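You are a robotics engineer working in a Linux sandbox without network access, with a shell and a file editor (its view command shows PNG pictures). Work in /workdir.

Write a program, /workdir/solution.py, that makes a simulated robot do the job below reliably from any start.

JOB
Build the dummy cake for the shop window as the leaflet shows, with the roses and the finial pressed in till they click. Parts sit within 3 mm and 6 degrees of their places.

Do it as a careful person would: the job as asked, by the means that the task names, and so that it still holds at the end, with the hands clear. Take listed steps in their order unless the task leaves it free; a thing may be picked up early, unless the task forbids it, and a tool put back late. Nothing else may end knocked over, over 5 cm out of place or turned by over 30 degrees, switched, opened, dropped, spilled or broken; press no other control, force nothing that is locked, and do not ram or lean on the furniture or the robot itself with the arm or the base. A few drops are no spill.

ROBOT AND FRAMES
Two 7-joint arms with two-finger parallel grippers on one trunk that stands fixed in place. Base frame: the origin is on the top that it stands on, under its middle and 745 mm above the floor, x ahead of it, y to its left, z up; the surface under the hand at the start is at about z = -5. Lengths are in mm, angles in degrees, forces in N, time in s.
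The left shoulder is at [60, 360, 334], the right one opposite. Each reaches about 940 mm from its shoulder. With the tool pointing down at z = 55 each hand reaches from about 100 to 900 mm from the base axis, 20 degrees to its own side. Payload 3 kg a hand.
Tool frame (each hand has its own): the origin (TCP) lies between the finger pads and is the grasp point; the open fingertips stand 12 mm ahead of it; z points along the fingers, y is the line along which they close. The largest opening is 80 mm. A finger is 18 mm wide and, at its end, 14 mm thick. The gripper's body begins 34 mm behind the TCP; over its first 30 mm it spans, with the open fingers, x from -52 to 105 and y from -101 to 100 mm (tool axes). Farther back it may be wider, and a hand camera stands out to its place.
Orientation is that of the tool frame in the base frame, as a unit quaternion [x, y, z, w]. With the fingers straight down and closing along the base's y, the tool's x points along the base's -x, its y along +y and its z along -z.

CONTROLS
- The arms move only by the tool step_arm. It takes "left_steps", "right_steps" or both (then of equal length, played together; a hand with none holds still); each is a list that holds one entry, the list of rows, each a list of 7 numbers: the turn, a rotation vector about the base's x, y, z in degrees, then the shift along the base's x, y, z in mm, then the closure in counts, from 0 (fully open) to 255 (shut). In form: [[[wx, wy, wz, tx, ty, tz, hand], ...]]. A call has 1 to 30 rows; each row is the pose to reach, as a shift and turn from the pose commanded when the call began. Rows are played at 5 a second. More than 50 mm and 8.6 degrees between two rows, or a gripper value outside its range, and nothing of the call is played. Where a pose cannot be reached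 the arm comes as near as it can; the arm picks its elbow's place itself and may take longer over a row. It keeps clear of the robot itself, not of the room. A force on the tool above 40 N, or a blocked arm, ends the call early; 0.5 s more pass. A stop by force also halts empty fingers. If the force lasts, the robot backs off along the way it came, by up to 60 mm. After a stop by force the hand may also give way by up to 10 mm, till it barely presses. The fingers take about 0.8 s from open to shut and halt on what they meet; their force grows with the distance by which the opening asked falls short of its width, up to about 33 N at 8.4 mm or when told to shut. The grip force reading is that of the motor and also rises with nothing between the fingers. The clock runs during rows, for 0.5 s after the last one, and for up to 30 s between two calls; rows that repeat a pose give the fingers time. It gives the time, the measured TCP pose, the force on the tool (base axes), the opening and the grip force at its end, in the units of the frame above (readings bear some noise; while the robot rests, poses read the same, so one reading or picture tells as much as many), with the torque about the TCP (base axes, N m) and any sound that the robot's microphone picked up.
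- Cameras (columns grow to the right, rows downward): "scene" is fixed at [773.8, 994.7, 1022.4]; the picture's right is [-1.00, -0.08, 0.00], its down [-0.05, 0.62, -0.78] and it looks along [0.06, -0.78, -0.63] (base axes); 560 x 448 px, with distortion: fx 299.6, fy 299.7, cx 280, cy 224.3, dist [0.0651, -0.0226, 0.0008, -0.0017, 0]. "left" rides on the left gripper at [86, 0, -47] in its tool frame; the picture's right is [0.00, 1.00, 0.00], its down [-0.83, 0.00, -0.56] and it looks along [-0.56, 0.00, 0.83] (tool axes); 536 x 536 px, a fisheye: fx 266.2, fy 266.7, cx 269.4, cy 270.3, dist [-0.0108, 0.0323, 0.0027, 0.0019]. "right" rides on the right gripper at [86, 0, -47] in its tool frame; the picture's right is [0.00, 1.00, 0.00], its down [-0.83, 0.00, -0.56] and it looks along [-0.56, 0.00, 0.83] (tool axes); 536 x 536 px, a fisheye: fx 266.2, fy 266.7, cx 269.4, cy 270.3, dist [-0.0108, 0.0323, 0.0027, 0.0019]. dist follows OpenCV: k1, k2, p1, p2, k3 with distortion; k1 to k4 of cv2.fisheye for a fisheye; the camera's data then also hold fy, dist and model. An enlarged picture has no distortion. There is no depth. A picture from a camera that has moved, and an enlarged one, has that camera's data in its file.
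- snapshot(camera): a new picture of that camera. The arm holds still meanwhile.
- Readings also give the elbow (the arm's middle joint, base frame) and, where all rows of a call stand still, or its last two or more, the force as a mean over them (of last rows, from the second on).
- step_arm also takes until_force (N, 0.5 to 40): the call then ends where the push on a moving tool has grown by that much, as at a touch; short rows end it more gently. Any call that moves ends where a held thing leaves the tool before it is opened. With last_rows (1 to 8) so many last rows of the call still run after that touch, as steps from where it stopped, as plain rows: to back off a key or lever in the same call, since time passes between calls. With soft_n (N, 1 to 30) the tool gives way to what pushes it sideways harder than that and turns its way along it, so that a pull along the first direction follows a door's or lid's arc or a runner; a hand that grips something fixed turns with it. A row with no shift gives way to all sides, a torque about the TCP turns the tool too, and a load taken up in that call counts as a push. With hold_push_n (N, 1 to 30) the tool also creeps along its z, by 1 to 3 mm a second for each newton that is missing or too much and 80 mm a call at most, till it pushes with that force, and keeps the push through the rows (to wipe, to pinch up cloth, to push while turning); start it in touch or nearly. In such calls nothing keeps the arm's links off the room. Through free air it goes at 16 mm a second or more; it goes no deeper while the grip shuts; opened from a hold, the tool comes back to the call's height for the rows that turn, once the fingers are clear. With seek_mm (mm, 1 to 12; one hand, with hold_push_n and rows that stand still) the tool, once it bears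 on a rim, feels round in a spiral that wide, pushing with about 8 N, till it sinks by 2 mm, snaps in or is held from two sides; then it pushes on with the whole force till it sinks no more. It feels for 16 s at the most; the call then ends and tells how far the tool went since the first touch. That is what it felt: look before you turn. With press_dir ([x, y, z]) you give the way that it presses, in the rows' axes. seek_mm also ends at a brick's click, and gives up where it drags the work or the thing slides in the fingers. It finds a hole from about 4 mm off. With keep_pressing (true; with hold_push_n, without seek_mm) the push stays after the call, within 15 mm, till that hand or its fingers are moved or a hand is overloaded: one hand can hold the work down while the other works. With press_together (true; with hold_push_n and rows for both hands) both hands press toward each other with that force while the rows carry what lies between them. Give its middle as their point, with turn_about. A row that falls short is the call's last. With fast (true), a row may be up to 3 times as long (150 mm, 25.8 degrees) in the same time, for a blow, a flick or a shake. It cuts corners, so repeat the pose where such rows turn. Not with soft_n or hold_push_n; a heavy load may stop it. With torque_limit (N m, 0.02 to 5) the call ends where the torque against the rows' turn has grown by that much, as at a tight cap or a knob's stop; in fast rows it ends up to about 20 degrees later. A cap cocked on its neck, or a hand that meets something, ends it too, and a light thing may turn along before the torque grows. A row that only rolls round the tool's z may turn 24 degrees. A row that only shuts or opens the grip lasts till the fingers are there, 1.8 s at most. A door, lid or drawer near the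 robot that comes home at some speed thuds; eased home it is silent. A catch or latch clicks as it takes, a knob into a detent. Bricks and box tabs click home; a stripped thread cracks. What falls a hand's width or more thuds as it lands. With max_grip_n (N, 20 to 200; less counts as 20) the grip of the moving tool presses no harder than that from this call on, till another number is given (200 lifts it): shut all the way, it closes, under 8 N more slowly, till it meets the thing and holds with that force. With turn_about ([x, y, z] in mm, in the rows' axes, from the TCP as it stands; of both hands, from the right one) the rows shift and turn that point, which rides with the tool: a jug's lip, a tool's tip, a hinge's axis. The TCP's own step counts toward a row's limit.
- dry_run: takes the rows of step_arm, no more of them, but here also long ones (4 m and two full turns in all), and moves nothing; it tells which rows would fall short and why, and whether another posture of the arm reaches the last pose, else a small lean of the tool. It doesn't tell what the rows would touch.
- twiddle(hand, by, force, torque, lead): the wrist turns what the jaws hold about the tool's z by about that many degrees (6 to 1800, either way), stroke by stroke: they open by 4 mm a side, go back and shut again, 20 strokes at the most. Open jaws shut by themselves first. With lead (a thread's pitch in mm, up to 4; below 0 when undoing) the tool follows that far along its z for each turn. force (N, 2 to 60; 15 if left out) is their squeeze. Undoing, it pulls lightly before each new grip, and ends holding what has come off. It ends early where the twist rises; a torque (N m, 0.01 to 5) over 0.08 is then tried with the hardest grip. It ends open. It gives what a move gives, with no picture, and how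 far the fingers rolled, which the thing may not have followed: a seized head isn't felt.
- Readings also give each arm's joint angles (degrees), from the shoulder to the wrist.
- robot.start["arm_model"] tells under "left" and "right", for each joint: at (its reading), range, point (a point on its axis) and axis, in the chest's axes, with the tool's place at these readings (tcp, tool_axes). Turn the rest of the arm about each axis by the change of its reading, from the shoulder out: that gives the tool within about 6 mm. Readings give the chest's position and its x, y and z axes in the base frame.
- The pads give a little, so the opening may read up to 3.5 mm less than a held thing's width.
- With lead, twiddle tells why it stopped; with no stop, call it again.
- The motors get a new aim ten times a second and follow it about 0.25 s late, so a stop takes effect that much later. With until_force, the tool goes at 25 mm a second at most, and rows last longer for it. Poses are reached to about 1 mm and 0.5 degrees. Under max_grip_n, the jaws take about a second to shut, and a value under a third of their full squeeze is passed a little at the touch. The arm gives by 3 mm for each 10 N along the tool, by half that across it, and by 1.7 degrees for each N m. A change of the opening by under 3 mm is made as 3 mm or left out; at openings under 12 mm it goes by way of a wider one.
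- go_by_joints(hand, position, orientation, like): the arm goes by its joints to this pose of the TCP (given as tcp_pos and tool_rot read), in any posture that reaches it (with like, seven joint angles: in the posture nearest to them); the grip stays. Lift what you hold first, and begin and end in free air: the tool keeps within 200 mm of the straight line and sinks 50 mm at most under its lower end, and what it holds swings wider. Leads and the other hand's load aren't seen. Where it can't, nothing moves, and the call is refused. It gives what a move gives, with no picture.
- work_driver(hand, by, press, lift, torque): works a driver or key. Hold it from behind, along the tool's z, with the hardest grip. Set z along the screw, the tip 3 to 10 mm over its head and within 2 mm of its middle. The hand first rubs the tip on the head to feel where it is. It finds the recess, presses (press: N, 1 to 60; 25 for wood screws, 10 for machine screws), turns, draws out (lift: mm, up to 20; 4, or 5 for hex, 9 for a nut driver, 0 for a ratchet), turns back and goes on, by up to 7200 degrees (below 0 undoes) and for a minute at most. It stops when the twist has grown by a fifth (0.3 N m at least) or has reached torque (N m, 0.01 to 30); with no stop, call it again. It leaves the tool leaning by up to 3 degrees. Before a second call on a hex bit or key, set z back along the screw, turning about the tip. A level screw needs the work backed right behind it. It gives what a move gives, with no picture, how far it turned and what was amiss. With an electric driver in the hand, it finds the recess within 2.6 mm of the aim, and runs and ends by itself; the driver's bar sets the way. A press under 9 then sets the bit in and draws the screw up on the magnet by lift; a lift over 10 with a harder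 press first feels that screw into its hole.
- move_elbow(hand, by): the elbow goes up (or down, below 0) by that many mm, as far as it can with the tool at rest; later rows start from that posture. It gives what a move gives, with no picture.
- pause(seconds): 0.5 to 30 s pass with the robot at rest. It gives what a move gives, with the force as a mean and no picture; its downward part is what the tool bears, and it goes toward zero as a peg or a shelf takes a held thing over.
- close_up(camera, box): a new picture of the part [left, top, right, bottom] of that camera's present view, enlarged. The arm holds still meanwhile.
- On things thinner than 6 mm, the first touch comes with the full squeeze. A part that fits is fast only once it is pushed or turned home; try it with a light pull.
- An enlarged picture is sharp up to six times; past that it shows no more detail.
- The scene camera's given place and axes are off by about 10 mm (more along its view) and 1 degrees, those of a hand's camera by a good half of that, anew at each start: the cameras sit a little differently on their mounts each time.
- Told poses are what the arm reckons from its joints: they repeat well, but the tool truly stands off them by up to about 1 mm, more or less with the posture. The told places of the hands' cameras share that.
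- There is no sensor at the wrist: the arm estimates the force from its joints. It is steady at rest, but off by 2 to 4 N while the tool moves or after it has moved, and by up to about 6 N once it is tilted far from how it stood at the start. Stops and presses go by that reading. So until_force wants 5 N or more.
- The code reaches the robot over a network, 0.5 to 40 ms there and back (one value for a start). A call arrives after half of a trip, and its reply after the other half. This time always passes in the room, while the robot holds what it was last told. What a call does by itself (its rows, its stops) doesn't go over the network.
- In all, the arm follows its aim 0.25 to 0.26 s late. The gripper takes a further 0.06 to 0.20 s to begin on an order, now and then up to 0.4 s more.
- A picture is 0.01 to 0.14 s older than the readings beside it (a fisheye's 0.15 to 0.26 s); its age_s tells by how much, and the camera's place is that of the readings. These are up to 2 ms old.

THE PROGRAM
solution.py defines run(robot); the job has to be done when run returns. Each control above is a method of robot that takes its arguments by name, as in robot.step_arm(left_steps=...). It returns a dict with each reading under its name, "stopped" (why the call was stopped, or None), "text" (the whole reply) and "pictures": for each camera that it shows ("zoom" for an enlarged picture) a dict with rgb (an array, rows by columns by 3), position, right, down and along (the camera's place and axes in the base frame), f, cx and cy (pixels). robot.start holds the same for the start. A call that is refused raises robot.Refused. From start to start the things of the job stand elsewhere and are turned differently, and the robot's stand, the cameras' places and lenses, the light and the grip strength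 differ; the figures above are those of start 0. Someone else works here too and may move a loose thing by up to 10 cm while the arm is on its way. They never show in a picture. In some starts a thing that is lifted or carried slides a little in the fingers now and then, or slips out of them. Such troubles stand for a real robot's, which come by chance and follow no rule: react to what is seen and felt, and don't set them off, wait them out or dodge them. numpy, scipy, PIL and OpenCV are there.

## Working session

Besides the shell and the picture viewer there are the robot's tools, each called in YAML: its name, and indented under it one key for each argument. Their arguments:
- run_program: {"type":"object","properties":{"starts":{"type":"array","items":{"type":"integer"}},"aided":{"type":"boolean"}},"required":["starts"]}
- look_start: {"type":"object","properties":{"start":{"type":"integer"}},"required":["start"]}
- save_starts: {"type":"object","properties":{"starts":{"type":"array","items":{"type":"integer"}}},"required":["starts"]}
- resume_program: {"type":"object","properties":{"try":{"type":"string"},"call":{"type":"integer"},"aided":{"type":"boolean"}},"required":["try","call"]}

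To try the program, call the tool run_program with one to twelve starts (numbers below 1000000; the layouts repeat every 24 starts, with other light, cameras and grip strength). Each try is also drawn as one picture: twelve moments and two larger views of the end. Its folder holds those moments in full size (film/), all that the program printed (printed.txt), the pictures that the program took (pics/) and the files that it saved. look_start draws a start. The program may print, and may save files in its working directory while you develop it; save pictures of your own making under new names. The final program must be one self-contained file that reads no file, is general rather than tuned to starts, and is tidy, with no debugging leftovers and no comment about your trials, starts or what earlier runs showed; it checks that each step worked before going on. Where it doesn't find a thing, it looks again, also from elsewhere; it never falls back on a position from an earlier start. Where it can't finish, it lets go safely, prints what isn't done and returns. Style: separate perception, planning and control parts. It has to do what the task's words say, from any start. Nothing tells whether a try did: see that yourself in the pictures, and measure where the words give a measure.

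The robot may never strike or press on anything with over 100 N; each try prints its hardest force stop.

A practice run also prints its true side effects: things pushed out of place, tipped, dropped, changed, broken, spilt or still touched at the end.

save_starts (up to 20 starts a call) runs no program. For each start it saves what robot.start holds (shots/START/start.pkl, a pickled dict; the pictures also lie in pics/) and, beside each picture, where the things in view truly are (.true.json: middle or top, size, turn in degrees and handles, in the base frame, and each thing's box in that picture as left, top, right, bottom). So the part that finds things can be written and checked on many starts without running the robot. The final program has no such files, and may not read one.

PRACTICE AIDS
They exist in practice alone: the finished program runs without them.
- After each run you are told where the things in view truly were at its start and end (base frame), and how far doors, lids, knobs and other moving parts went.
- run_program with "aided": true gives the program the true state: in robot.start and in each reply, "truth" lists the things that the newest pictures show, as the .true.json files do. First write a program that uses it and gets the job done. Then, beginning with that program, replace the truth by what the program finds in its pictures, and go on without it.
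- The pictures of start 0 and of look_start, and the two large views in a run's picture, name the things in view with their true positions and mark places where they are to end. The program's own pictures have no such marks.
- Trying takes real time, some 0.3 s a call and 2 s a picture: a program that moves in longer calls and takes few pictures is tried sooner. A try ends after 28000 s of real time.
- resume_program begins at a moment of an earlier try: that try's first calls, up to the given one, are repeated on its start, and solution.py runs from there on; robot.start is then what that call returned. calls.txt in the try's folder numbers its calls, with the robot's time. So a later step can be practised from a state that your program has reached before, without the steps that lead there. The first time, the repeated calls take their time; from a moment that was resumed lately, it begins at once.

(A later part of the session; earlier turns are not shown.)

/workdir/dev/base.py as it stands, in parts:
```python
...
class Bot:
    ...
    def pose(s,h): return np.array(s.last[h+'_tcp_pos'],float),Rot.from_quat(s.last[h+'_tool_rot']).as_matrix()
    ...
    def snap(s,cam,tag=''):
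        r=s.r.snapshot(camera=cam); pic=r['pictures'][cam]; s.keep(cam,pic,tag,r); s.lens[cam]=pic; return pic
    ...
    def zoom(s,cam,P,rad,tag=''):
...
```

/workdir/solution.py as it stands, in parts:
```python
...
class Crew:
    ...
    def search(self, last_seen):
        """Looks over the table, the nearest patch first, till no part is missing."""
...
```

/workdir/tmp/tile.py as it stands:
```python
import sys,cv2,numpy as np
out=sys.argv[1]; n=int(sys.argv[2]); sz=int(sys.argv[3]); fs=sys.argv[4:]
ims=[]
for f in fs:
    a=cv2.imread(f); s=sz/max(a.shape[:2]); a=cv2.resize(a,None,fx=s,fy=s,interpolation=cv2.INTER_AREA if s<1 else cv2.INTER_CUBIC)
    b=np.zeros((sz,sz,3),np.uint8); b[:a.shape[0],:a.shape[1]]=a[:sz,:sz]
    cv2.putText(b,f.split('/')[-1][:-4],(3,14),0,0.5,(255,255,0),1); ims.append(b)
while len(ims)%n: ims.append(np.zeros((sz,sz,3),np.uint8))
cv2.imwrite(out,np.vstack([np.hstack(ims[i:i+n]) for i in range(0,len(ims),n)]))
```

```bash
cd /workdir; sed -n 1,140p src/b_kit.py; cat dev/base.py | head -70
```

```text
# ======================================================================================
# The kit. Its sizes share one scale factor, which is measured at each start.
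# ======================================================================================

COLOURS = ["white", "green", "pink", "yellow", "gold", "icing", "trim"]


@dataclass(eq=False)
class Shape:
    """A solid of revolution. Each row of the outline is a height over the foot, a radius,
    and the colour of the surface from there to the next row."""
    name: str
    outline: list
    sink: float = 0.0       # how much of the foot goes into a socket; of a tier, its top face
    scale: float = 1.0

    def __post_init__(self):
        self.z, self.r = self.scale * np.array([row[:2] for row in self.outline], float).T
        self.z = self.z + 0.002 * np.arange(len(self.z))     # so that every band is a cone
        self.colours = np.array([COLOURS.index(row[2]) for row in self.outline[:-1]])
        self.length, self.radius = self.z[-1], self.r.max()
        self.seat = self.sink * self.scale
        self.is_rose, self.is_tier = "rose" in self.name, "tier" in self.name

    def radius_at(self, z):
        return np.interp(z, self.z, self.r, left=0, right=0)

    def distance(self, z, r):
        """How far the points at these heights and radii lie outside; below 0 inside."""
        rise, flare = np.diff(self.z), np.diff(self.r)
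        dz, dr = z[..., None] - self.z[:-1], r[..., None] - self.r[:-1]
        share = np.clip((dz * rise + dr * flare) / (rise ** 2 + flare ** 2), 0, 1)
        gap = np.hypot(dz - share * rise, dr - share * flare).min(-1)
        return np.where(r < self.radius_at(z), -gap, gap)

    def cast(self, origins, rays):
        """How far each ray runs till it meets the surface (or infinity), and the band it meets."""
        (ox, oy, oz), (dx, dy, dz) = (np.moveaxis(v, -1, 0)[..., None] for v in (origins, rays))
        slope = np.diff(self.r) / np.diff(self.z)
        p, q = slope * dz, self.r[:-1] + slope * (oz - self.z[:-1])
        square = (q * dx - p * ox) ** 2 + (q * dy - p * oy) ** 2 - (ox * dy - oy * dx) ** 2
        run = (p * q - ox * dx - oy * dy - np.sqrt(abs(square))) / (dx * dx + dy * dy - p * p + 1e-12)
        z = oz + run * dz
        run = np.where((square > 0) & (z >= self.z[:-1]) & (z <= self.z[1:]), run, np.inf)
        return run.min(-1), run.argmin(-1)


def rose(colour):
    return Shape(colour + " rose", [
        (0, 0, "white"), (0, 1.15, "white"), (2.1, 2.47, "white"), (12.7, 2.47, "green"),
        (12.7, 5.8, "green"), (16.9, 10, "green"), (16.9, 9.4, colour), (25.5, 11.2, colour),
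        (30, 8.6, colour), (32.2, 4, colour), (32.2, 0, None)], sink=12.7)


def tier(name, plate, body, top, post, length):
    return Shape(name, [
        (0, 0, "trim"), (0, plate, "trim"), (7.5, plate, "trim"), (7.5, body, "trim"),
        (27, body, "icing"), (top - 4, body, "icing"), (top - 1.2, body - 1.2, "icing"),
        (top, body - 4, "icing"), (top, post, "icing"), (length - 1.5, post, "icing"),
        (length, post - 1.5, "icing"), (length, 0, None)], sink=top)


def socket(name, hole):
    return Shape(name, [(0, 0, "gold"), (0, 7.2, "gold"), (0, hole, "trim"), (0, 0, None)])


SHAPES = [
    socket("rose socket", 2.7), socket("pillar socket", 4.2),
    rose("pink"), rose("yellow"),
    Shape("pillar", [
        (0, 0, "white"), (0, 2, "white"), (2.3, 3.83, "white"), (13.8, 3.83, "gold"),
        (13.8, 9.62, "gold"), (17.9, 9.62, "gold"), (19.9, 7.88, "gold"), (57.4, 7.88, "gold"),
        (59.3, 9.62, "gold"), (63.1, 9.62, "gold"), (63.1, 3.85, "white"), (65.3, 3.85, "white"),
        (69, 1.8, "white"), (69, 0, None)], sink=13.8),
    Shape("finial", [
        (0, 0, "gold"), (0, 13.6, "gold"), (23, 13.6, "gold"), (26.6, 4.9, "gold"),
        (30.7, 4.9, "white"), (36.5, 11.4, "white"), (39, 12.7, "white"), (44, 12.7, "white"),
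        (46.5, 11.5, "white"), (56.7, 3, "white"), (62.6, 0.9, "white"), (62.6, 0, None)]),
    tier("middle tier", 76.2, 68.2, 51.9, 7.8, 77.3),
    tier("top tier", 48.8, 41.8, 46.9, 7.4, 66.6),
]
COUNTS = {"pink rose": 6, "yellow rose": 3, "pillar": 6, "finial": 1,
          "middle tier": 1, "top tier": 1}

# The bottom tier, its board and the rack are one piece. Its frame lies in the middle of
# the bottom tier's top face, with y toward the rack.
PINK_SOCKETS = ring(90, np.arange(30, 360, 60))
GOLD_SOCKETS = ring(54.8, [180, 60, -60])
UPPER_GOLD_SOCKETS = ring(33.15, [180, 60, -60])        # in the middle tier's top face
YELLOW_SOCKETS = ring(54.15, [0, 120, -120])
SOCKET_RING, PILLAR_HOLE, PILLAR_HEIGHT = 7.2, 4.2, 48.7
RACK_SOCKETS = grid([-78.3, 0, 83.2], 171.2 + 50.85 * np.arange(5), [-59.9])
BOTTOM_TIER = Shape("bottom tier", [
    (0, 0, "trim"), (0, 122, "trim"), (7, 122, "trim"), (7, 112, "trim"), (13, 112, "trim"),
    (13, 108, "icing"), (75.4, 108, "icing"), (75.4, 0, None)], sink=75.4)
# Opposite corners of the blocks that loose parts can lie on.
TABLE = np.array([[-700, -618, -130], [228, 618, -89.5]])
BOARD = np.array([[-131.3, -410, -89.5], [160, 410, -75.4]])
RACK = np.array([[-105, 148, -75.4], [110, 398, -59.9]])


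@dataclass(eq=False)
class Part:
    """A shape at a place: the middle of its foot and the direction from there to its top."""
    shape: Shape
    foot: np.ndarray
    axis: np.ndarray
    merit: float = 0.0      # how plainly the pictures showed it

    def at(self, z):
        return self.foot + np.multiply.outer(z, self.axis)

    @property
    def centre(self):
        return self.at(self.shape.length / 2)

    @property
    def frame(self):
        return pose(frame_along(self.axis), self.foot)

    @property
    def guess(self):
        """The centre and the way from the foot to it, as a matcher takes them."""
        return np.r_[self.centre, self.centre - self.foot][None]

    def carried(self, frame):
        return Part(self.shape, carry(frame, self.foot), frame[:3, :3] @ self.axis)

    def distance(self, points):
        """How far points lie outside the part; below 0 inside."""
        z = (points - self.foot) @ self.axis
        return self.shape.distance(z, norm(points - self.at(z)))

    def balls(self):
        """The centres and radii of a row of balls that lie inside the part."""
        z = np.linspace(0.08, 0.92, 9) * self.shape.length
        return self.at(z), np.min([self.shape.radius_at(z), z, self.shape.length - z], axis=0)

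    def overlaps(self, other):
        centres, radii = self.balls()
import numpy as np, cv2, time, pickle, os, sys
from scipy.spatial.transform import Rotation as Rot
def unit(v): v=np.asarray(v,float); return v/np.linalg.norm(v)
def frame(z,x):
    z=unit(z); x=np.asarray(x,float); x=unit(x-z*(x@z)); return np.column_stack([x,np.cross(z,x),z])
def rot(ax,deg): return Rot.from_rotvec(unit(ax)*np.radians(deg)).as_matrix()
def down(yaw=0,pitch=0): return rot([0,0,1],yaw)@rot([0,1,0],pitch)@np.diag([-1.,1,-1])
def project(pic,P):
    Q=(np.atleast_2d(P)-pic['position'])@np.column_stack([pic['right'],pic['down'],pic['along']])
    if pic.get('model')=='fisheye':
        r=np.hypot(Q[:,0],Q[:,1]); t=np.arctan2(r,Q[:,2]); k=pic['dist']; td=t*(1+k[0]*t**2+k[1]*t**4+k[2]*t**6+k[3]*t**8)
        return np.column_stack([pic['f']*td*Q[:,0]/r+pic['cx'],pic['fy']*td*Q[:,1]/r+pic['cy']])
    return Q[:,:2]/Q[:,2:]*pic['f']+[pic['cx'],pic['cy']]
class Bot:
    def __init__(s,robot):
        s.r=robot; s.last=robot.start; s.log=[]
        s.cmd={h:s.pose(h) for h in('left','right')}
        s.grip={h:(0 if s.last[h+'_gripper_width']>78 else 255) for h in('left','right')}
        s.lens={}
    def pose(s,h): return np.array(s.last[h+'_tcp_pos'],float),Rot.from_quat(s.last[h+'_tool_rot']).as_matrix()
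    def move(s,h,p=None,R=None,w=None,v=40,hold=1,**kw):
        p0,R0=s.cmd[h]; p=p0 if p is None else np.array(p,float); R=R0 if R is None else R
        if w is not None: s.grip[h]=int(round(255*(1-w/80)))
        rv=np.degrees(Rot.from_matrix(R@R0.T).as_rotvec())
        n=int(max(1,np.ceil(np.linalg.norm(p-p0)/v),np.ceil(np.linalg.norm(rv)/8)))
        rows=[[*map(float,rv*min(i+1,n)/n),*map(float,(p-p0)*min(i+1,n)/n),s.grip[h]] for i in range(min(30,n+hold))]
        assert n<=30
        t=time.time()
        r=s.r.step_arm(**{h+'_steps':[rows]},**kw); s.last=r
        s.cmd[h]=(p,R)
        extra=[l for l in r['text'].split('\n') if not l.startswith(('left_','right_','time_s','chest')) and 'joints allow' not in l]
        if r['stopped'] or kw.get('hold_push_n') or any('reach' in e for e in extra): s.cmd[h]=s.pose(h)
        print(f"{r['time_s']} {h} ->",np.round(p,1),r[h+'_tcp_pos'],'F',r[h+'_ft_force'],'w',r[h+'_gripper_width'],r[h+'_finger_force'],r['stopped'],extra,f'{time.time()-t:.1f}s')
        return r
    def joints(s,h,p,R,like=None):
        kw={} if like is None else {'like':list(map(float,like))}
        r=s.r.go_by_joints(hand=h,position=list(map(float,p)),orientation=list(map(float,Rot.from_matrix(R).as_quat())),**kw); s.last=r
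        s.cmd[h]=(np.array(p,float),R); print(r['time_s'],'joints',h,p,r[h+'_tcp_pos'],r[h+'_joint angles'],r['stopped']); return r
    def keep(s,cam,pic,tag,r):
        s.log.append(dict(cam=cam,pic=pic,tag=tag,state={k:v for k,v in s.last.items() if k not in('pictures','text','truth','arm_model')},cmd=dict(s.cmd),truth=r.get('truth')))
    def snap(s,cam,tag=''):
        r=s.r.snapshot(camera=cam); pic=r['pictures'][cam]; s.keep(cam,pic,tag,r); s.lens[cam]=pic; return pic
    def box(s,cam,b,tag=''):
        r=s.r.close_up(camera=cam,box=[int(x) for x in b]); pic=r['pictures']['zoom']; s.keep(cam,pic,tag,r); return pic
    def zoom(s,cam,P,rad,tag=''):
        if cam not in s.lens:
            if cam in s.r.start['pictures']: s.lens[cam]=s.r.start['pictures'][cam]
            else: s.snap(cam)
        pic=dict(s.lens[cam])
        if cam!='scene':
            p,R=s.pose(cam); pic.update(position=p+R@[86,0,-47],right=R@[0,1,0],down=R@unit([-.827,0,-.562]),along=R@unit([-.562,0,.827]))
        c=project(pic,P)[0]; h=max(20,pic['f']*np.arctan(rad/np.linalg.norm(np.array(P)-pic['position'])))
        return s.box(cam,np.clip([c[0]-h,c[1]-h,c[0]+h,c[1]+h],0,535),tag)
    def save(s,name='log.pkl'): pickle.dump(dict(log=s.log,start=s.r.start),open(name,'wb'))
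```

```bash
cd /workdir; cat > tmp/lays.py <<'E'
import glob,re,sys,numpy as np
rows=[]
num=lambda s:np.array([float(x) for x in re.findall(r'-?\d+\.?\d*(?:e-?\d+)?',s)])
for pat in sys.argv[1:]:
  for f in sorted(glob.glob(f'runs/{pat}_*/trace.txt')):
    L=[l.replace('np.float64','') for l in open(f) if '# take' in l or '# laid' in l]
    for a,b,c in zip(L,L[1:],L[2:]):
        if '# laid' in b and '# take' in c and '# take' in a:
            na=re.search(r'take (.*?) \[',a).group(1); nc=re.search(r'take (.*?) \[',c).group(1)
            if na!=nc: continue
            B=num(b.split('laid')[1]); C=num(c.split('[')[1]); A=re.search(r'\((.*?)\)',a)
            rows.append((np.hypot(*(C[:2]-B[:2])),f.split('/')[1],na,B[:3],round(float(np.degrees(np.arcsin(np.clip(B[5],-1,1))))),B[6],A and A.group(1),C[:3]))
rows.sort(key=lambda r:-r[0])
print(len(rows),'lays; >10mm',sum(r[0]>10 for r in rows),'>20',sum(r[0]>20 for r in rows),'>40',sum(r[0]>40 for r in rows))
for r in rows[:16]: print(round(r[0]),*r[1:])
print('sloped:')
for r in rows:
    if abs(r[4])>16: print(round(r[0]),*r[1:])
E
python3 tmp/lays.py 014 015 016 017 018
cat > dev/e9.py <<'E'

def run(robot):
    b=Bot(robot)
    p,R=b.pose('left'); print(p,R.round(2),robot.start['left_gripper_width'],robot.start['left_ft_force'],robot.start['text'][-300:])
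    b.snap('left'); b.zoom('left',p,70); b.zoom('right',p,70)
E
cp solution.py tmp/keep_solution.py; cmp solution.py tmp/final_021.py; cat dev/base.py dev/e9.py > solution.py
```

```text
205 lays; >10mm 22 >20 10 >40 4
148 017_start23 yellow rose [ 80. 351. -30.] 0 14.0 90, 0 [144. 217. -66.]
134 014_start2 pillar [-40. 221. -45.] 16 -0.6 150, 0 [-140.  310.  -55.]
132 014_start2 pillar [ 20. 325. -39.] 28 2.0 150, 0 [103. 428. -55.]
41 017_start14 pillar [ 59. 352. -26.] 44 6.9 65, 0 [ 82. 386. -52.]
31 018_start28 yellow rose [-60. 351. -48.] 0 -1.5 -11, 35 [-33. 367. -49.]
28 018_start29 yellow rose [ 80. 351. -43.] -31 1.7 -45, 0 [ 98. 373. -43.]
27 014_start1 yellow rose [ 79. 351. -44.] -30 0.9 -45, 0 [106. 354. -44.]
21 017_start17 pink rose [ 80. 350. -41.] -24 4.2 -30, 0 [ 94. 366. -43.]
21 017_start21 yellow rose [ 60. 273. -48.] 0 -0.2 3, 64 [ 62. 252. -49.]
20 014_start6 pink rose [ 60. 351. -43.] -29 2.0 -45, 0 [ 77. 362. -43.]
19 017_start17 pillar [-60. 195. -50.] 0 -0.6 43, -90 [-77. 204. -51.]
19 017_start23 pink rose [ 80. 351. -43.] -32 2.0 -45, 0 [ 96. 361. -43.]
13 017_start18 pink rose [-20. 351. -44.] 0 1.7 -179, 24 [-10. 360. -51.]
13 017_start19 pillar [-59. 273. -48.] 0 2.1 -148, 90 [-72. 272. -51.]
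12 017_start17 pink rose [  60. -195.  -64.] 0 -1.2 171, -11 [  58. -183.  -65.]
12 017_start16 pillar [-60. 248. -50.] 0 -0.1 -30, 0 [-55. 237. -51.]
sloped:
132 014_start2 pillar [ 20. 325. -39.] 28 2.0 150, 0 [103. 428. -55.]
41 017_start14 pillar [ 59. 352. -26.] 44 6.9 65, 0 [ 82. 386. -52.]
28 018_start29 yellow rose [ 80. 351. -43.] -31 1.7 -45, 0 [ 98. 373. -43.]
27 014_start1 yellow rose [ 79. 351. -44.] -30 0.9 -45, 0 [106. 354. -44.]
21 017_start17 pink rose [ 80. 350. -41.] -24 4.2 -30, 0 [ 94. 366. -43.]
20 014_start6 pink rose [ 60. 351. -43.] -29 2.0 -45, 0 [ 77. 362. -43.]
19 017_start23 pink rose [ 80. 351. -43.] -32 2.0 -45, 0 [ 96. 361. -43.]
12 018_start30 yellow rose [ 60. 351. -45.] -19 1.1 -21, 22 [ 49. 355. -49.]
9 017_start20 yellow rose [ 80. 351. -43.] 44 3.9 65, 0 [ 89. 350. -49.]
9 014_start0 pink rose [ 80. 351. -49.] 17 1.3 20, -22 [ 87. 356. -48.]
8 017_start15 yellow rose [ 39. 351. -45.] -17 1.5 -160, 17 [ 33. 346. -49.]
8 018_start29 yellow rose [-60. 351. -50.] 31 -0.7 171, 38 [-53. 354. -49.]
7 017_start14 pink rose [ 120. -221.  -60.] -18 1.5 -159, -13 [ 116. -215.  -65.]
7 017_start22 pillar [ 60. 351. -46.] 17 -1.5 65, 0 [ 65. 356. -51.]
5 017_start22 yellow rose [ 60. 351. -47.] -20 -1.2 -30, 0 [ 60. 346. -49.]
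5 018_start26 yellow rose [ 60. 195. -50.] 20 1.0 179, -40 [ 60. 200. -49.]
4 014_start4 yellow rose [ 60. 351. -44.] -19 1.3 -8, 32 [ 62. 348. -49.]
4 014_start6 pink rose [ 40. 351. -42.] -27 2.8 -30, 0 [ 42. 348. -48.]
4 014_start6 yellow rose [ 60. 351. -44.] -18 1.9 -16, 24 [ 63. 349. -48.]
4 017_start22 pink rose [ 41. 325. -47.] -25 -1.5 -179, 40 [ 39. 322. -49.]
4 018_start34 pink rose [-40. 351. -43.] -19 2.7 -30, 0 [-37. 349. -49.]
3 018_start28 pink rose [ 20. 351. -44.] -20 2.0 -30, 0 [ 20. 348. -49.]
3 018_start30 pink rose [ -0. 351. -43.] -28 2.1 -30, 0 [  2. 349. -49.]
2 014_start7 pink rose [ 60. 351. -51.] 19 0.1 -180, -36 [ 59. 353. -49.]
2 017_start22 pink rose [ 40. 325. -45.] -20 0.3 -45, 0 [ 38. 326. -49.]
1 014_start7 yellow rose [-60. 351. -52.] 25 -1.5 180, 0 [-59. 351. -49.]
```

resume_program:
  try: "021_start51"
  call: 224
  aided: true

```text
start 51: the program crashed; ended at 393 s after 4 calls; force stops 0; side effects: dummy rose6 on the floor; picture: runs/022_start51/film.png
truly, at the start (base frame, mm): middle cake tier middle [542.0, -353.0, 46.0], turned -154.0 degrees; top cake tier middle [733.0, -443.0, 37.0], turned 23.0 degrees; cake pillar middle [392.0, 118.0, 5.0], turned -89.0 degrees; cake pillar middle [500.0, 107.0, 44.0], turned 89.0 degrees; cake pillar middle [501.0, 156.0, 44.0], turned 88.0 degrees; cake pillar middle [747.0, -2.0, 11.0], turned -96.0 degrees; cake pillar middle [699.0, 84.0, 18.0], turned -175.0 degrees; cake pillar middle [577.0, 292.0, 29.0], turned 111.0 degrees; pink sugar rose middle [440.0, 325.0, 7.0], turned -3.0 degrees; pink sugar rose middle [423.0, 225.0, 11.0], turned -162.0 degrees; pink sugar rose middle [688.0, 28.0, 18.0], turned -110.0 degrees; pink sugar rose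 middle [702.0, 269.0, 20.0], turned -50.0 degrees; pink sugar rose middle [411.0, -6.0, 5.0], turned -108.0 degrees; pink sugar rose middle [647.0, 302.0, 6.0], turned -19.0 degrees; yellow sugar rose middle [800.0, 133.0, 4.0], turned 17.0 degrees; yellow sugar rose middle [724.0, 138.0, 18.0], turned -134.0 degrees
truly, at the end (base frame, mm): middle cake tier middle [542.0, -353.0, 46.0], turned -154.0 degrees; top cake tier middle [733.0, -443.0, 37.0], turned 23.0 degrees; cake pillar middle [500.0, 107.0, 44.0], turned 89.0 degrees; cake pillar middle [501.0, 156.0, 44.0], turned 88.0 degrees; cake pillar middle [747.0, -2.0, 11.0], turned -96.0 degrees; cake pillar middle [699.0, 84.0, 18.0], turned -175.0 degrees; cake pillar middle [577.0, 292.0, 29.0], turned 111.0 degrees; pink sugar rose middle [491.0, -148.0, 85.0], turned -44.0 degrees; pink sugar rose middle [785.0, 135.0, 7.0], turned -75.0 degrees; pink sugar rose middle [494.0, -62.0, 85.0], turned 78.0 degrees; pink sugar rose middle [570.0, -21.0, 85.0], turned 67.0 degrees; pink sugar rose middle [411.0, -6.0, 5.0], turned -108.0 degrees; pink sugar rose middle [643.0, -67.0, 85.0], turned 55.0 degrees; yellow sugar rose middle [724.0, 138.0, 18.0], turned -134.0 degrees; yellow sugar rose middle [659.0, 249.0, 27.0], turned 4.0 degrees; cake finial middle [676.0, -265.0, 22.0], turned -52.0 degrees
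[647.8 216.8 117. ] [[-0.56 -0.83 -0.  ]
 [-0.83  0.56 -0.  ]
 [ 0.    0.   -1.  ]] 27.5 [-2.6, 0.2, -1.1] ger_force: 0.1
right_joint angles: [-37.3, -28.9, 10.6, 139.8, 5.1, 68.6, -4.7]
right_elbow: [3.8, -298.9, 650.1]
left joints allow a turn about the tool's z of: [310.0, -80.0]
chest position: [-0.2, -0.0, 334.0]
chest axes: [[1.0, 0.0, 0.0], [0.0, 1.0, 0.0], [0.0, 0.0, 1.0]]
heard: thud, thud, thud
Traceback (most recent call last):
  File "solution.py", line 59, in run
    b.snap('left'); b.zoom('left',p,70); b.zoom('right',p,70)
                                         ~~~~~~^^^^^^^^^^^^^^
  File "solution.py", line 53, in zoom
    return s.box(cam,np.clip([c[0]-h,c[1]-h,c[0]+h,c[1]+h],0,535),tag)
           ~~~~~^^^^^^^^^^^^^^^^^^^^^^^^^^^^^^^^^^^^^^^^^^^^^^^^^^^^^^
  File "solution.py", line 44, in box
    r=s.r.close_up(camera=cam,box=[int(x) for x in b]); pic=r['pictures']['zoom']; s.keep(cam,pic,tag,r); return pic
Refused: the box must be [left, top, right, bottom]
```

```bash
cd /workdir; cat > dev/e9.py <<'E'

def run(robot):
    b=Bot(robot)
    p,R=b.pose('left'); print(p,R.round(2),robot.start['left_gripper_width'],robot.start['left_ft_force'],robot.start['left_ft_torque'],robot.start['stopped'])
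    b.snap('left'); b.zoom('left',p,45)
    print([(t['name'],t.get('middle')) for t in b.log[-1]['truth'] if 'rose' in t['name']])
E
cat dev/base.py dev/e9.py > solution.py
```

```text
(no output)
```

resume_program:
  try: "021_start51"
  call: 222
  aided: true

```text
start 51: the program ran to its end; ended at 390 s after 2 calls; force stops 0; side effects: dummy rose1 is still touched; picture: runs/023_start51/film.png
truly, at the start (base frame, mm): middle cake tier middle [542.0, -353.0, 46.0], turned -154.0 degrees; top cake tier middle [733.0, -443.0, 37.0], turned 23.0 degrees; cake pillar middle [392.0, 118.0, 5.0], turned -89.0 degrees; cake pillar middle [500.0, 107.0, 44.0], turned 89.0 degrees; cake pillar middle [501.0, 156.0, 44.0], turned 88.0 degrees; cake pillar middle [747.0, -2.0, 11.0], turned -96.0 degrees; cake pillar middle [699.0, 84.0, 18.0], turned -175.0 degrees; cake pillar middle [577.0, 292.0, 29.0], turned 111.0 degrees; pink sugar rose middle [440.0, 325.0, 7.0], turned -3.0 degrees; pink sugar rose middle [423.0, 225.0, 11.0], turned -162.0 degrees; pink sugar rose middle [688.0, 28.0, 18.0], turned -110.0 degrees; pink sugar rose middle [702.0, 269.0, 20.0], turned -50.0 degrees; pink sugar rose middle [411.0, -6.0, 5.0], turned -108.0 degrees; pink sugar rose middle [647.0, 302.0, 6.0], turned -19.0 degrees; yellow sugar rose middle [800.0, 133.0, 4.0], turned 17.0 degrees; yellow sugar rose middle [724.0, 138.0, 18.0], turned -134.0 degrees
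truly, at the end (base frame, mm): middle cake tier middle [542.0, -353.0, 46.0], turned -154.0 degrees; top cake tier middle [733.0, -443.0, 37.0], turned 23.0 degrees; cake pillar middle [501.0, 156.0, 44.0], turned 88.0 degrees; cake pillar middle [747.0, -2.0, 11.0], turned -96.0 degrees; cake pillar middle [699.0, 84.0, 18.0], turned -175.0 degrees; cake pillar middle [577.0, 292.0, 29.0], turned 111.0 degrees; pink sugar rose middle [491.0, -148.0, 85.0], turned -44.0 degrees; pink sugar rose middle [658.0, 229.0, 52.0], turned 151.0 degrees; pink sugar rose middle [494.0, -62.0, 85.0], turned 78.0 degrees; pink sugar rose middle [570.0, -21.0, 85.0], turned 67.0 degrees; pink sugar rose middle [411.0, -6.0, 5.0], turned -108.0 degrees; pink sugar rose middle [643.0, -67.0, 85.0], turned 55.0 degrees; yellow sugar rose middle [800.0, 133.0, 4.0], turned 17.0 degrees; yellow sugar rose middle [724.0, 138.0, 18.0], turned -134.0 degrees; yellow sugar rose middle [659.0, 249.0, 27.0], turned 4.0 degrees; cake finial middle [676.0, -265.0, 22.0], turned -52.0 degrees
[648.7 216.   56. ] [[-0.56 -0.83  0.  ]
 [-0.83  0.56  0.01]
 [-0.01  0.   -1.  ]] 3.5 [0.0, 1.5, 0.3] [-0.23, 0.03, 0.08] stopped in row 4 (left hand): the force on the tool changed by as much as was asked; the commanded pose now lies on the row's line, as far along as the tool got
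[('pink sugar rose', None), ('pink sugar rose', None), ('pink sugar rose', None), ('pink sugar rose', None), ('pink sugar rose', None), ('pink sugar rose', None), ('yellow sugar rose', None), ('yellow sugar rose', None)]
```

```bash
cd /workdir; cp tmp/final_021.py solution.py; P=runs/023_start51/pics; ls $P; python3 tmp/tile.py tmp/a.png 2 600 $(ls $P/*_left.png | tail -1) $(ls $P/*zoom.png | tail -1)
```

```text
256_left.json
256_left.png
257_zoom.json
257_zoom.png
```

View /workdir/tmp/a.png

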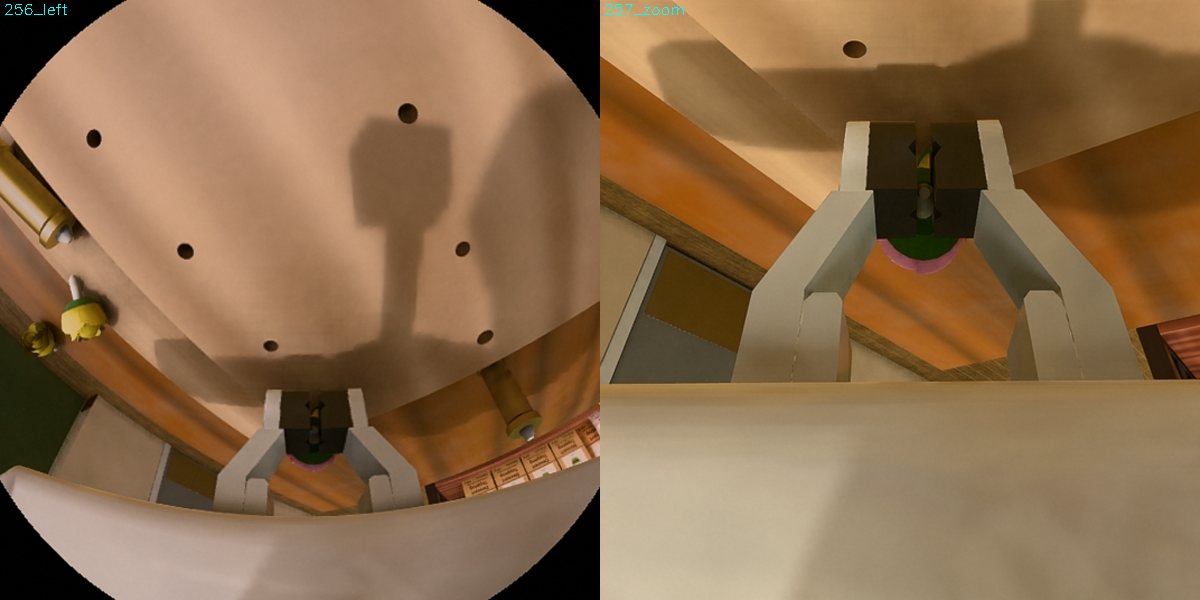

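```bash
cd /workdir; cat src/d_parts.py
```

```text
# ======================================================================================
# Perception: fitting the parts' shapes to pictures
# ======================================================================================

# A picture's evidence has a layer for each colour, then six for edges of six directions.
EDGES = len(COLOURS)


def finger_hulls(tool, width):
    """The pads and shanks of a hand's fingers as convex solids."""
    pad = grid([-9, 9], [0, 14], [-6, 12.4])
    shank = np.vstack([grid([-9, 9], [4, 14], [-6]), grid([-10.5, 10.5], [0, 26.5], [-26, -40])])
    return [carry(tool, (solid + width / 2 * Y) * [1, side, 1])
            for solid in (pad, shank) for side in (1, -1)]


def wood_colour(view, kit, clear, px_per_mm):
    """The colour of the wood round each pixel: a median over the same surface."""
    size = np.maximum(view.size * min(1.0, 0.4 / px_per_mm), 16).astype(int).tolist()
    small = cv2.resize(view.rgb, size, interpolation=cv2.INTER_AREA)
    table = grid(*np.linspace(*kit.table[:, :2], 30).T, kit.table[1:, 2])
    surfaces = (view.clear_of([kit.at(grid(*block.T)) for block in (BOARD, RACK)])
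                + view.clear_of([kit.at(table)]))
    neutral = (np.indices(size[::-1]).sum(0) % 2 * 255).astype(np.uint8)[..., None]
    wood = np.zeros_like(view.rgb)
    for surface in np.unique(surfaces):
        pure = cv2.resize(255 * clear * (surfaces == surface), size, interpolation=cv2.INTER_AREA) > 220
        padded = np.pad(np.where(pure[..., None], small, neutral), [(14, 14), (14, 14), (0, 0)], "reflect")
        median = cv2.resize(cv2.medianBlur(padded, 29)[14:-14, 14:-14], view.size.tolist())
        wood = np.where(surfaces[..., None] == surface, median, wood)
    return wood.astype(np.float32)


def balanced(rgb, white):
    """The red, green and blue planes without the camera's colour cast."""
    red, green, blue = np.moveaxis(rgb / white.astype(np.float32), -1, 0) + 8
    green = np.where(rgb[..., 1] > 248, np.maximum(green, blue), green)
    return np.where(rgb[..., 0] > 248, np.maximum(red, green), red), green, blue


def colour_evidence(view, kit, clear):
    """For each pixel and layer: a vote between -100 (no) and 100 (yes)."""
    px = view.px_per_mm(view.on_plane(view.size / 2, kit.at(BOARD[1])))
    softness = max(0.7, 0.25 * px)
    red, green, blue = balanced(blur(view.rgb.astype(np.float32), softness), view.camera.white)
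    r, g, b = balanced(wood_colour(view, kit, clear, px), view.camera.white)

    def most(wood):
        return cv2.dilate(wood, disc(max(1, 1.5 * px)))

    def least(*votes):
        return np.min(votes, axis=0)

    warm, rich = np.log(red / green), np.log(green / blue)
    warmer, richer = warm - most(np.log(r / g)), rich - most(np.log(g / b))
    darker = np.log(g / green)
    odd = np.minimum((norm(np.dstack([0.5 * darker, 2 * warmer, richer])) - 0.3) / 0.15, 0)
    leafy = least((-warm - 0.12) / 0.12, (green - red - 5) / 5)
    white = least((0.2 - np.hypot(1.3 * warm, rich)) / 0.08, (blue - 1.1 * most(b) - 12) / 15)
    pink = least((0.5 * red + blue - 1.5 * green - most(np.maximum(0.5 * r + b - 1.5 * g, 0)) - 10) / 10,
                 (warm - 0.1) / 0.08, (0.3 - rich) / 0.1)
    sunny = np.max([(green - blue - 1.15 * most(g - b) - 12) / 12, (richer - 0.65) / 0.3,
                    (warmer - 0.28 * np.maximum(richer, 0) - 0.02 - 3 / g) / 0.04], axis=0)
    sunny = least(sunny, (rich - 0.25) / 0.1)
    gold = least(np.maximum(sunny, odd), -leafy, -pink)
    icing = least((0.3 - np.hypot(2.2 * warm, rich)) / 0.1, (green - 70) / 20)
    votes = [white, leafy, least(np.maximum(pink, odd - 0.3), -leafy, -sunny, -white),
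             least(gold, -white), np.maximum(gold, np.minimum(white, 0.4)), icing, 0 * icing]

    down, right = np.gradient(np.log(np.dstack([red, green, blue]) + 15), axis=(0, 1))
    doubled = ((right + 1j * down) ** 2).sum(2) * (softness / 0.07) ** 2
    doubled = doubled / np.maximum(np.sqrt(abs(doubled)), abs(doubled) / 1.8 + 1e-6)
    cosine, sine = blur(doubled.real, 0.35 * px), blur(doubled.imag, 0.35 * px)
    votes += [np.maximum(c * cosine + s * sine, -0.2) - 0.3 for c, s, _ in ring(1, np.arange(0, 360, 60)).tolist()]
    return np.dstack([np.clip(100 * vote, -100, 100).astype(np.int8) for vote in votes])


@cache
def samples(shape, count=384):
    """For every 5 degrees between a shape's axis and the line of sight: points spread evenly
    over what shows of it and along its edges, their colours (EDGES on an edge), the edges'
    directions, and the area (mm2) that all of them stand for."""
    table, step = [], shape.radius / 40
    for angle in np.radians(np.arange(0, 181, 5) + 0.01):
        toward = np.array([np.sin(angle), 0, np.cos(angle)])
        up, half = np.cross(toward, Y), shape.length / 2 * toward[0] + shape.radius + 3 * step
        across, along = np.arange(-43, 44) * step, np.arange(-half, half, step)
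        origins = shape.length / 2 * Z + 100 * toward + across[:, None, None] * Y + along[:, None] * up
        runs, bands = shape.cast(origins, -toward)
        seen = np.isfinite(runs)
        drawing = (seen * (shape.colours[bands] + 1)).astype(np.float32)
        rim = drawing > cv2.erode(drawing, disc(1))
        directions = heading(np.dstack(np.gradient(blur(drawing, 1.5))))[seen]
        colours = np.where(rim, EDGES, shape.colours[bands])[seen]
        weights = np.select([colours == EDGES, colours == COLOURS.index("white")], [7, 2], 1) * step ** 2
        order = np.argsort(colours, kind="stable")
        shares = (0.5 + np.arange(count) * (5 ** 0.5 - 1) / 2) % 1
        picks = order[np.searchsorted(np.cumsum(weights[order]), shares * weights.sum())]
        points = origins[seen] - runs[seen, None] * toward - shape.length / 2 * Z
        table.append((points[picks], colours[picks], directions[picks], weights.sum()))
    return tuple(np.array(column) for column in zip(*table))


class Matcher:
    """Compares guesses at a shape's place with the evidence in some pictures. A guess is a
    row that holds the centre and then the axis, as long as half the shape."""

    def __init__(self, shape, views, masks, hides):
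        self.shape, self.views, self.masks, self.hides = shape, views, masks, hides

    def poll(self, guesses, count=384):
        """For each guess: the votes for it, weighted by how large it looks; the plain votes;
        and the share of it that shows. All are means over the pictures."""
        points, colours, directions, areas = samples(self.shape)
        centres, axes = guesses[:, :3], unit(guesses[:, 3:])
        totals = np.zeros((3, len(guesses)))
        for view, mask in zip(self.views, self.masks):
            toward = view.position - centres
            k, frames = np.round(angle_between(toward, axes) / 5).astype(int), frame_along(axes, toward)
            spots = carry(pose(frames, centres), points[k, :count])
            x, y = view.pixel_indices(spots)
            shows = mask[y, x] > self.hides(spots, view.position)
            roll = heading(view.project(centres + frames[..., 1]) - view.project(centres))
            slants = (roll[:, None] - directions[k, :count] + 375).astype(int) // 30 % 6
            layers = colours[k, :count] + (colours[k, :count] == EDGES) * slants
            votes = (view.evidence[y, x, layers] * shows).mean(1) / 100
            totals += [votes * areas[k] / areas.mean(), votes, shows.mean(1)]
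        return totals / max(len(self.views), 1)

    def best(self, guesses, penalty, spread):
        """The best part near the guesses and the best one that lies the other way round,
        unless the votes are against them."""
        def score(rows, spread):
            rows[:, 3:] = unit(rows[:, 3:]) * self.shape.length / 2
            return self.poll(rows, 64 if spread > 1 else 192)[0] - penalty(rows)

        rows = climb(score, guesses, np.geomspace(spread, 1.1, 6), keep=24, brood=10)
        slides = np.linspace(-0.3, 0.3, 9)[:, None] * np.r_[rows[0, 3:], 0, 0, 0]
        ways = np.array([climb(score, start, np.geomspace(1, 0.15, 8), keep=5, brood=14)[0]
                         for start in (rows, rows[0] * [1, 1, 1, -1, -1, -1] + slides)])
        votes = self.poll(ways)[0]
        return [Part(self.shape, way[:3] - way[3:], unit(way[3:]))
                for way in ways[votes > max(votes.max() - 0.25, -0.02)]]


def hover(shape, ground, guesses):
    """How far each guess floats over what it would lie on."""
    centres, axes = guesses[:, :3], unit(guesses[:, 3:])
    if shape.is_tier:
        under = ring(shape.radius, np.arange(0, 360, 15), -shape.length / 2)
    else:
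        z = np.linspace(0.05, shape.length - 0.05, 20)
        under = np.column_stack([0.95 * shape.radius_at(z), 0 * z, z - shape.length / 2])
    points = carry(pose(frame_along(axes, [1e-4, 0, -1]), centres), under)
    return (points[..., 2] - ground(points)).min(1)


def guesses_on_ray(shape, ground, point, ray, count=1500):
    """Ways in which a shape can rest near a point so that a line of sight passes through it."""
    random = np.random.default_rng(0)
    axes = random.normal(size=(count, 3))
    axes[::2, 2] *= 0.2
    axes[::5] = 0.03 * axes[::5] + Z
    axes = unit(0.06 * axes + Z if shape.is_tier else axes)
    offsets = (axes * (shape.length / 2 - random.uniform(0.15, 0.95, (count, 1)) * shape.length)
               + random.normal(size=(count, 3)) * shape.radius / 4)
    guesses = np.hstack([point + offsets, axes])
    for _ in range(3):
        guesses[:, :3] -= hover(shape, ground, guesses)[:, None] * ray / ray[2]
    return guesses


def outline_points(part, eye):
    """Points on the outlines and colour borders that show from a viewpoint, the directions
    across them, and how far each can be trusted (petals and trimmings are irregular)."""
    shape, spacing = part.shape, part.shape.radius / 14
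    frame = pose(frame_along(part.axis, eye - part.foot), part.foot)
    eye, points, tangents = carry(inverse(frame), eye), [], []
    for z, r, rise, flare in zip(shape.z, shape.r, np.diff(shape.z), np.diff(shape.r)):
        angles = np.linspace(0, 360, int(2 * np.pi * r / spacing), endpoint=False)
        points += list(ring(r, angles, z))
        tangents += list(ring(1, angles + 90))
        cosine = (r + flare / rise * (eye[2] - z)) / eye[0]
        if abs(cosine) < 1:
            for side, share in product((1, -1), np.arange(spacing / 2, rise, spacing) / rise):
                angle = side * np.degrees(np.arccos(cosine))
                points.append(ring(r + share * flare, angle, z + share * rise))
                tangents.append(ring(flare, angle, rise))
    points = np.array(points)
    across = unit(np.cross(tangents, points - eye))
    runs, bands = shape.cast(eye, unit(points + np.c_[[0.02, -0.02]][..., None] * across - eye))
    runs, colours = np.minimum(runs - norm(points - eye), 100), shape.colours[bands]
    shows = (runs.max(0) > -0.2) & ((colours[0] != colours[1]) | (runs.max(0) > 1.5))
    rough = np.isin(colours, [COLOURS.index(name) for name in ("pink", "yellow")]) | (runs > 1.5)
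    trust = np.where(rough.all(0), 0.15, 1.0)
    return carry(frame, points[shows]), across[shows] @ frame[:3, :3].T, trust[shows]


def edge_offsets(view, points, across, reach):
    """How far along the given directions (mm) the picture's edges lie from the points."""
    step = min(0.7 / view.px_per_mm(points[0]), reach / 4)
    offsets = np.arange(-reach - 2 * step, reach + 2.5 * step, step)
    along = np.cross(across, unit(points - view.position))[:, None]
    line = points[:, None] + offsets[:, None] * across[:, None]
    strips = sum(sample(view.rgb, view.project(line + k * step * along)).astype(np.float32)
                 for k in (-4, -2, 0, 2, 4))
    strips = cv2.GaussianBlur(np.sqrt(strips + 150), (5, 1), 1.0)
    return ridge(norm(np.gradient(strips, axis=1)), offsets, np.exp(-(offsets / reach) ** 2))


def refine(part, views, masks, reach, belief, hides=lambda points, eye: False):
    """Moves a part till its outline lies on the pictures' edges. belief turns the moved part
    into further errors. Also gives the share of the outline that found an edge."""
    half = part.shape.length / 2

    def moved(x):
        rotation = turn_matrix(np.degrees(part.frame[:3, :2] @ x[3:] / half))
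        return pose(rotation, part.centre + x[:3] - rotation @ part.centre)

    for span in np.geomspace(reach, 0.6, 6):
        lines = []
        for view, mask in zip(views, masks):
            points, across, trust = outline_points(part, view.position)
            x, y = view.pixel_indices(points)
            shows = mask[y, x] > hides(points, view.position)
            points, across, trust = points[shows], across[shows], trust[shows]
            if len(points):
                grain = 0.08 + 0.7 / view.px_per_mm(part.centre)
                offsets, strength = edge_offsets(view, points, across, max(span, 3 * grain))
                lines.append((points, across, offsets, trust, np.minimum(strength / 0.3, 1),
                              np.full(len(points), max(grain, span / 4))))
        if not lines:
            return part, 0.0
        points, across, offsets, trust, strength, grain = map(np.concatenate, zip(*lines))

        def misses(x):
            return (((carry(moved(x), points) - points) * across).sum(1) - offsets) / grain

        def errors(x):
            miss, new = misses(x), part.carried(moved(x))
            return np.r_[trust * strength * np.sign(miss) * np.sqrt(np.log1p(miss ** 2)),
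                         0.2 * x / span, belief(new)]

        x = least_squares(errors, np.zeros(5), max_nfev=12).x
        share = np.average((abs(misses(x)) < 1.5) * strength, weights=trust)
        part = part.carried(moved(x))
    return part, share


class Leaflet:
    """The leaflet leans back on its stand between the robot and the cake."""

    LEAN, HEIGHT = 30, 1.85     # its height is counted in half widths

    def __init__(self, views, kit):
        level = kit.at(TABLE[1])[2] + 4.5
        across = np.r_[np.linspace(-0.95, 0.95, 16), [1] * 8, [-1] * 8]
        up = np.r_[[0] * 16, np.tile(np.linspace(10, 160, 8), 2)]
        shades = [np.log(blur(view.rgb[..., 2].astype(np.float32), 0.7) + 10) for view in views]

        def frames(rows):
            return pose(turn(Z, rows[:, 2] / 3) @ turn(Y, -self.LEAN), np.insert(rows[:, :2], 2, level, 1))

        def score(rows, spread):
            total = 0
            inner, outer = (carry(frames(rows), (across * rows[:, 3:] + np.trunc(across) * out)[..., None] * Y
                                  + (up - (up == 0) * out)[:, None] * Z) for out in (-3 * spread, 3 * spread))
            for view, shade in zip(views, shades):
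                step = sample(shade, view.project(inner)) - sample(shade, view.project(outer))
                total += (np.clip(step, -0.3, 1.2) * (norm(view.project(outer) - view.middle) < 265)).sum(1)
            return total

        rows = grid(np.arange(-330, -120, 12), np.arange(-195, 200, 15), np.arange(-75, 76, 12), [205])
        rows += [*kit.centre[:2], 3 * kit.yaw, 0]
        best = climb(score, rows, np.geomspace(7, 0.7, 14))[:1]
        self.frame, self.half_width = frames(best)[0], best[0, 3]
        self.stand = pose(turn(Z, best[0, 2] / 3), self.frame[:3, 3])
        sides = np.linspace(-self.half_width - 3, self.half_width + 3, 12)
        heights = np.linspace(-3, self.HEIGHT * self.half_width, 12)
        self.corners = np.vstack([carry(self.frame, grid([0], sides, heights)),
                                  carry(self.stand, grid([-220], sides, [0]))])


class Scene:
    """What is known of the table: the fixed things, the loose parts and the built ones."""

    STILL_THERE, FOUND, SURE, PLAIN = 0.65, 0.8, 1.1, 1.2       # the least merits of a part
    NEAREST = 200       # the robot's own foot reaches nearly this far ahead

    def __init__(self, kit, leaflet):
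        self.kit, self.leaflet, self.loose, self.built = kit, leaflet, [], []

    def missing(self):
        names = [part.shape.name for part in self.loose + self.built]
        return [name for name, count in COUNTS.items() if names.count(name) < count]

    def on_table(self, point):
        return point[0] > self.NEAREST and over(self.kit.table + [[0, 20, 0], [10, -20, 0]], self.kit.local(point))

    def faces(self):
        """The middle and the radius of the top face of each tier of the cake so far."""
        return [(tier.at(tier.shape.seat), tier.shape.radius_at(tier.shape.seat - 2))
                for tier in [self.kit.bottom_tier] + self.built if tier.shape.is_tier]

    def ground(self, points):
        """The height of what a part at each point would lie on."""
        heights = self.kit.ground(points)
        for middle, radius in self.faces():
            on_it = (norm((points - middle)[..., :2]) < radius) & (points[..., 2] > middle[2] - 15)
            heights = np.where(on_it, middle[2], heights)
        return heights

    def mask(self, view, level, leave_out=None):
        """The pixels of a picture in which nothing known stands, but for tiers under this level."""
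        known = [self.kit.bottom_tier] + [p for p in self.loose + self.built
                                          if view.shows(p.centre, -p.shape.length * view.px_per_mm(p.centre) - 200)]
        fixed = [*view.blinds, self.leaflet.corners]
        if view.evidence is None:
            bare = view.clear_of(fixed + [hull for p in known for hull in p.hulls()])
            view.evidence = colour_evidence(view, self.kit, bare)
        standing = [hull for p in known if p is not leave_out for hull in p.hulls(0.5)
                    if not (p.shape.is_tier and max(hull[0, 2], hull[-1, 2], self.kit.centre[2]) < level)]
        return view.clear_of(fixed + standing)

    def matcher(self, shape, views, point, leave_out=None):
        """A matcher that uses, from each viewpoint, the picture that shows a point best."""
        chosen = []
        for view in sorted(views, key=lambda v: -v.px_per_mm(point)
                           * (1 + 2 * v.shows(point, 35 * v.px_per_mm(point)))):
            if len(chosen) < 3 and view.shows(point) and all(norm(view.position - v.position) > 20 for v in chosen):
                chosen.append(view)
        return Matcher(shape, chosen, [self.mask(view, point[2], leave_out) for view in chosen], self.kit.hides)

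    def sharpened(self, matcher, rough):
        """A resting part fitted to the pictures' edges, with its merit."""
        in_rack = rough.shape.is_rose and rough.axis[2] > 0.9

        def belief(new):
            gap = hover(new.shape, self.ground, new.guess)
            return np.r_[4 * gap / np.sqrt(1 + abs(gap) / 2), 0.3 * (new.centre - rough.centre),
                         60 * in_rack * new.axis[:2]]

        part, share = refine(rough, matcher.views, matcher.masks, 4 if rough.shape.is_tier else 2.5,
                             belief, self.kit.hides)
        _, votes, shown = matcher.poll(part.guess)[:, 0]
        part.merit = (share * shown + votes / 2) / max(shown, 0.4) - self.unrest(part.shape, part.guess)[0]
        return part

    def unrest(self, shape, guesses):
        """A penalty for guesses that float, sink in or could not stay as they are."""
        gap = hover(shape, self.ground, guesses)
        on_its_tip = (shape.name == "pillar") & (guesses[:, 5] < -0.9 * shape.length / 2)
        return 0.01 * np.where(gap < 0, -gap, np.minimum(gap, 3 + 0.3 * gap)) + 0.3 * on_its_tip

    def resting(self, matcher, guesses, spread=3.0):
        """The resting parts that fit best near the guesses."""
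        roughs = matcher.best(guesses, lambda rows: self.unrest(matcher.shape, rows), spread)
        return [self.sharpened(matcher, rough) for rough in roughs]

    def on_ray(self, matcher, eye, point):
        return self.resting(matcher, guesses_on_ray(matcher.shape, self.ground, point, unit(point - eye)))

    def surest(self, fits, least, leave_out=None):
        """The fit of most merit among those that lie on the table and in no other part."""
        others = [part for part in [self.kit.bottom_tier] + self.loose + self.built if part is not leave_out]
        fits = [fit for fit in fits if fit.merit > least and self.on_table(fit.centre)
                and not any(map(fit.overlaps, others))]
        return max(fits, key=lambda fit: fit.merit, default=None)

    def refit(self, part, views):
        """Brings a loose part into line with new pictures. Gives it as they show it: itself if
        they do not show its place, None if it is gone."""
        matcher = self.matcher(part.shape, views, part.centre, leave_out=part)
        if matcher.poll(part.guess)[2, 0] * len(matcher.views) < 0.5:
            return part
        fits = [self.sharpened(matcher, part)]
        if not self.surest(fits, self.PLAIN, part):
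            fits += self.resting(matcher, part.guess, spread=1.5)
        if not self.surest(fits, self.PLAIN, part):
            fits += [fit for fit in self.on_ray(matcher, matcher.views[0].position, part.centre) if fit.merit > 1]
        new = self.surest(fits, self.STILL_THERE, part)
        self.loose.remove(part)
        self.loose += [new] if new else []
        return new

    def update(self, views):
        """Brings the loose parts into line with new pictures. Of each kind, only as many are
        believed as the kit has: those that show most plainly."""
        for part in list(self.loose):
            self.refit(part, views)
        faint = self.set_faint_aside() + self.discover(views, self.kit.at(RACK[1]) - 5 * Z)
        for middle, radius in self.faces():
            if self.missing():
                faint += self.discover(views, middle + 10 * Z, radius)
        candidates, self.loose = self.loose + faint, []
        for part in sorted(candidates, key=lambda part: -part.merit):
            if part.shape.name in self.missing() and not (part in faint and any(map(part.overlaps, self.loose))):
                self.loose.append(part)

    def set_faint_aside(self):
        """Takes out the small parts that showed only faintly, so that they hide no better fit."""
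        faint = [part for part in self.loose if part.merit < self.SURE and not part.shape.is_tier]
        self.loose = [part for part in self.loose if part not in faint]
        return faint

    def seeds(self, view, colour, size, middle, radius):
        """Unexplained patches of a colour within a level disc: strength, picture and place."""
        px = view.px_per_mm(view.on_plane(view.size / 2, middle))
        votes = np.where(self.mask(view, middle[2]), view.evidence[..., COLOURS.index(colour)], -100)
        patches = blur(votes.astype(np.float32), size * px)
        for pixel in peaks(patches, min(2 * size * px, 12), 0.0)[:30]:
            point = view.on_plane(pixel, middle)
            if self.on_table(point) and norm(point - middle) < radius:
                yield patches[int(pixel[1]), int(pixel[0])] * px, view, point

    def discover(self, views, middle, radius=np.inf):
        """Adds the unknown parts that the pictures show at the level of a point: on the table,
        or within a radius on the cake. Those that show only faintly are given back instead."""
        faint, roses, golden = [], ["pink rose", "yellow rose"], ["yellow rose", "pillar", "finial"]
        cues = [("pink", 3, roses[:1]), ("green", 2, roses), ("yellow", 3, golden)]
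        if np.isinf(radius):
            cues = [("icing", 16, ["middle tier", "top tier"]), *cues[:2],
                    ("gold", 3, golden), ("white", 1.5, golden)]
        for colour, size, names in cues:
            tried, shapes = [], [self.kit.shapes[name] for name in names]
            seeds = [seed for view in views for seed in self.seeds(view, colour, size, middle, radius)]
            for _, view, point in sorted(seeds, key=lambda seed: -seed[0]):
                if (len(tried) > 10 or any(norm(point - p) < 6 + 2 * size for p in tried)
                        or not self.mask(view, point[2]).T[tuple(view.pixel_indices(point))]):
                    continue
                matchers = [self.matcher(shape, views, point) for shape in shapes]
                fits = [fit for matcher in matchers for fit in self.on_ray(matcher, view.position, point)]
                part = self.surest(fits, self.FOUND)
                if part is None:
                    tried.append(point)
                    continue
                self.loose.append(part)
                for view in views:
                    if part.shape.is_tier and view.shows(part.centre, -100):
                        view.evidence = None
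            faint += self.set_faint_aside()
        return faint
```

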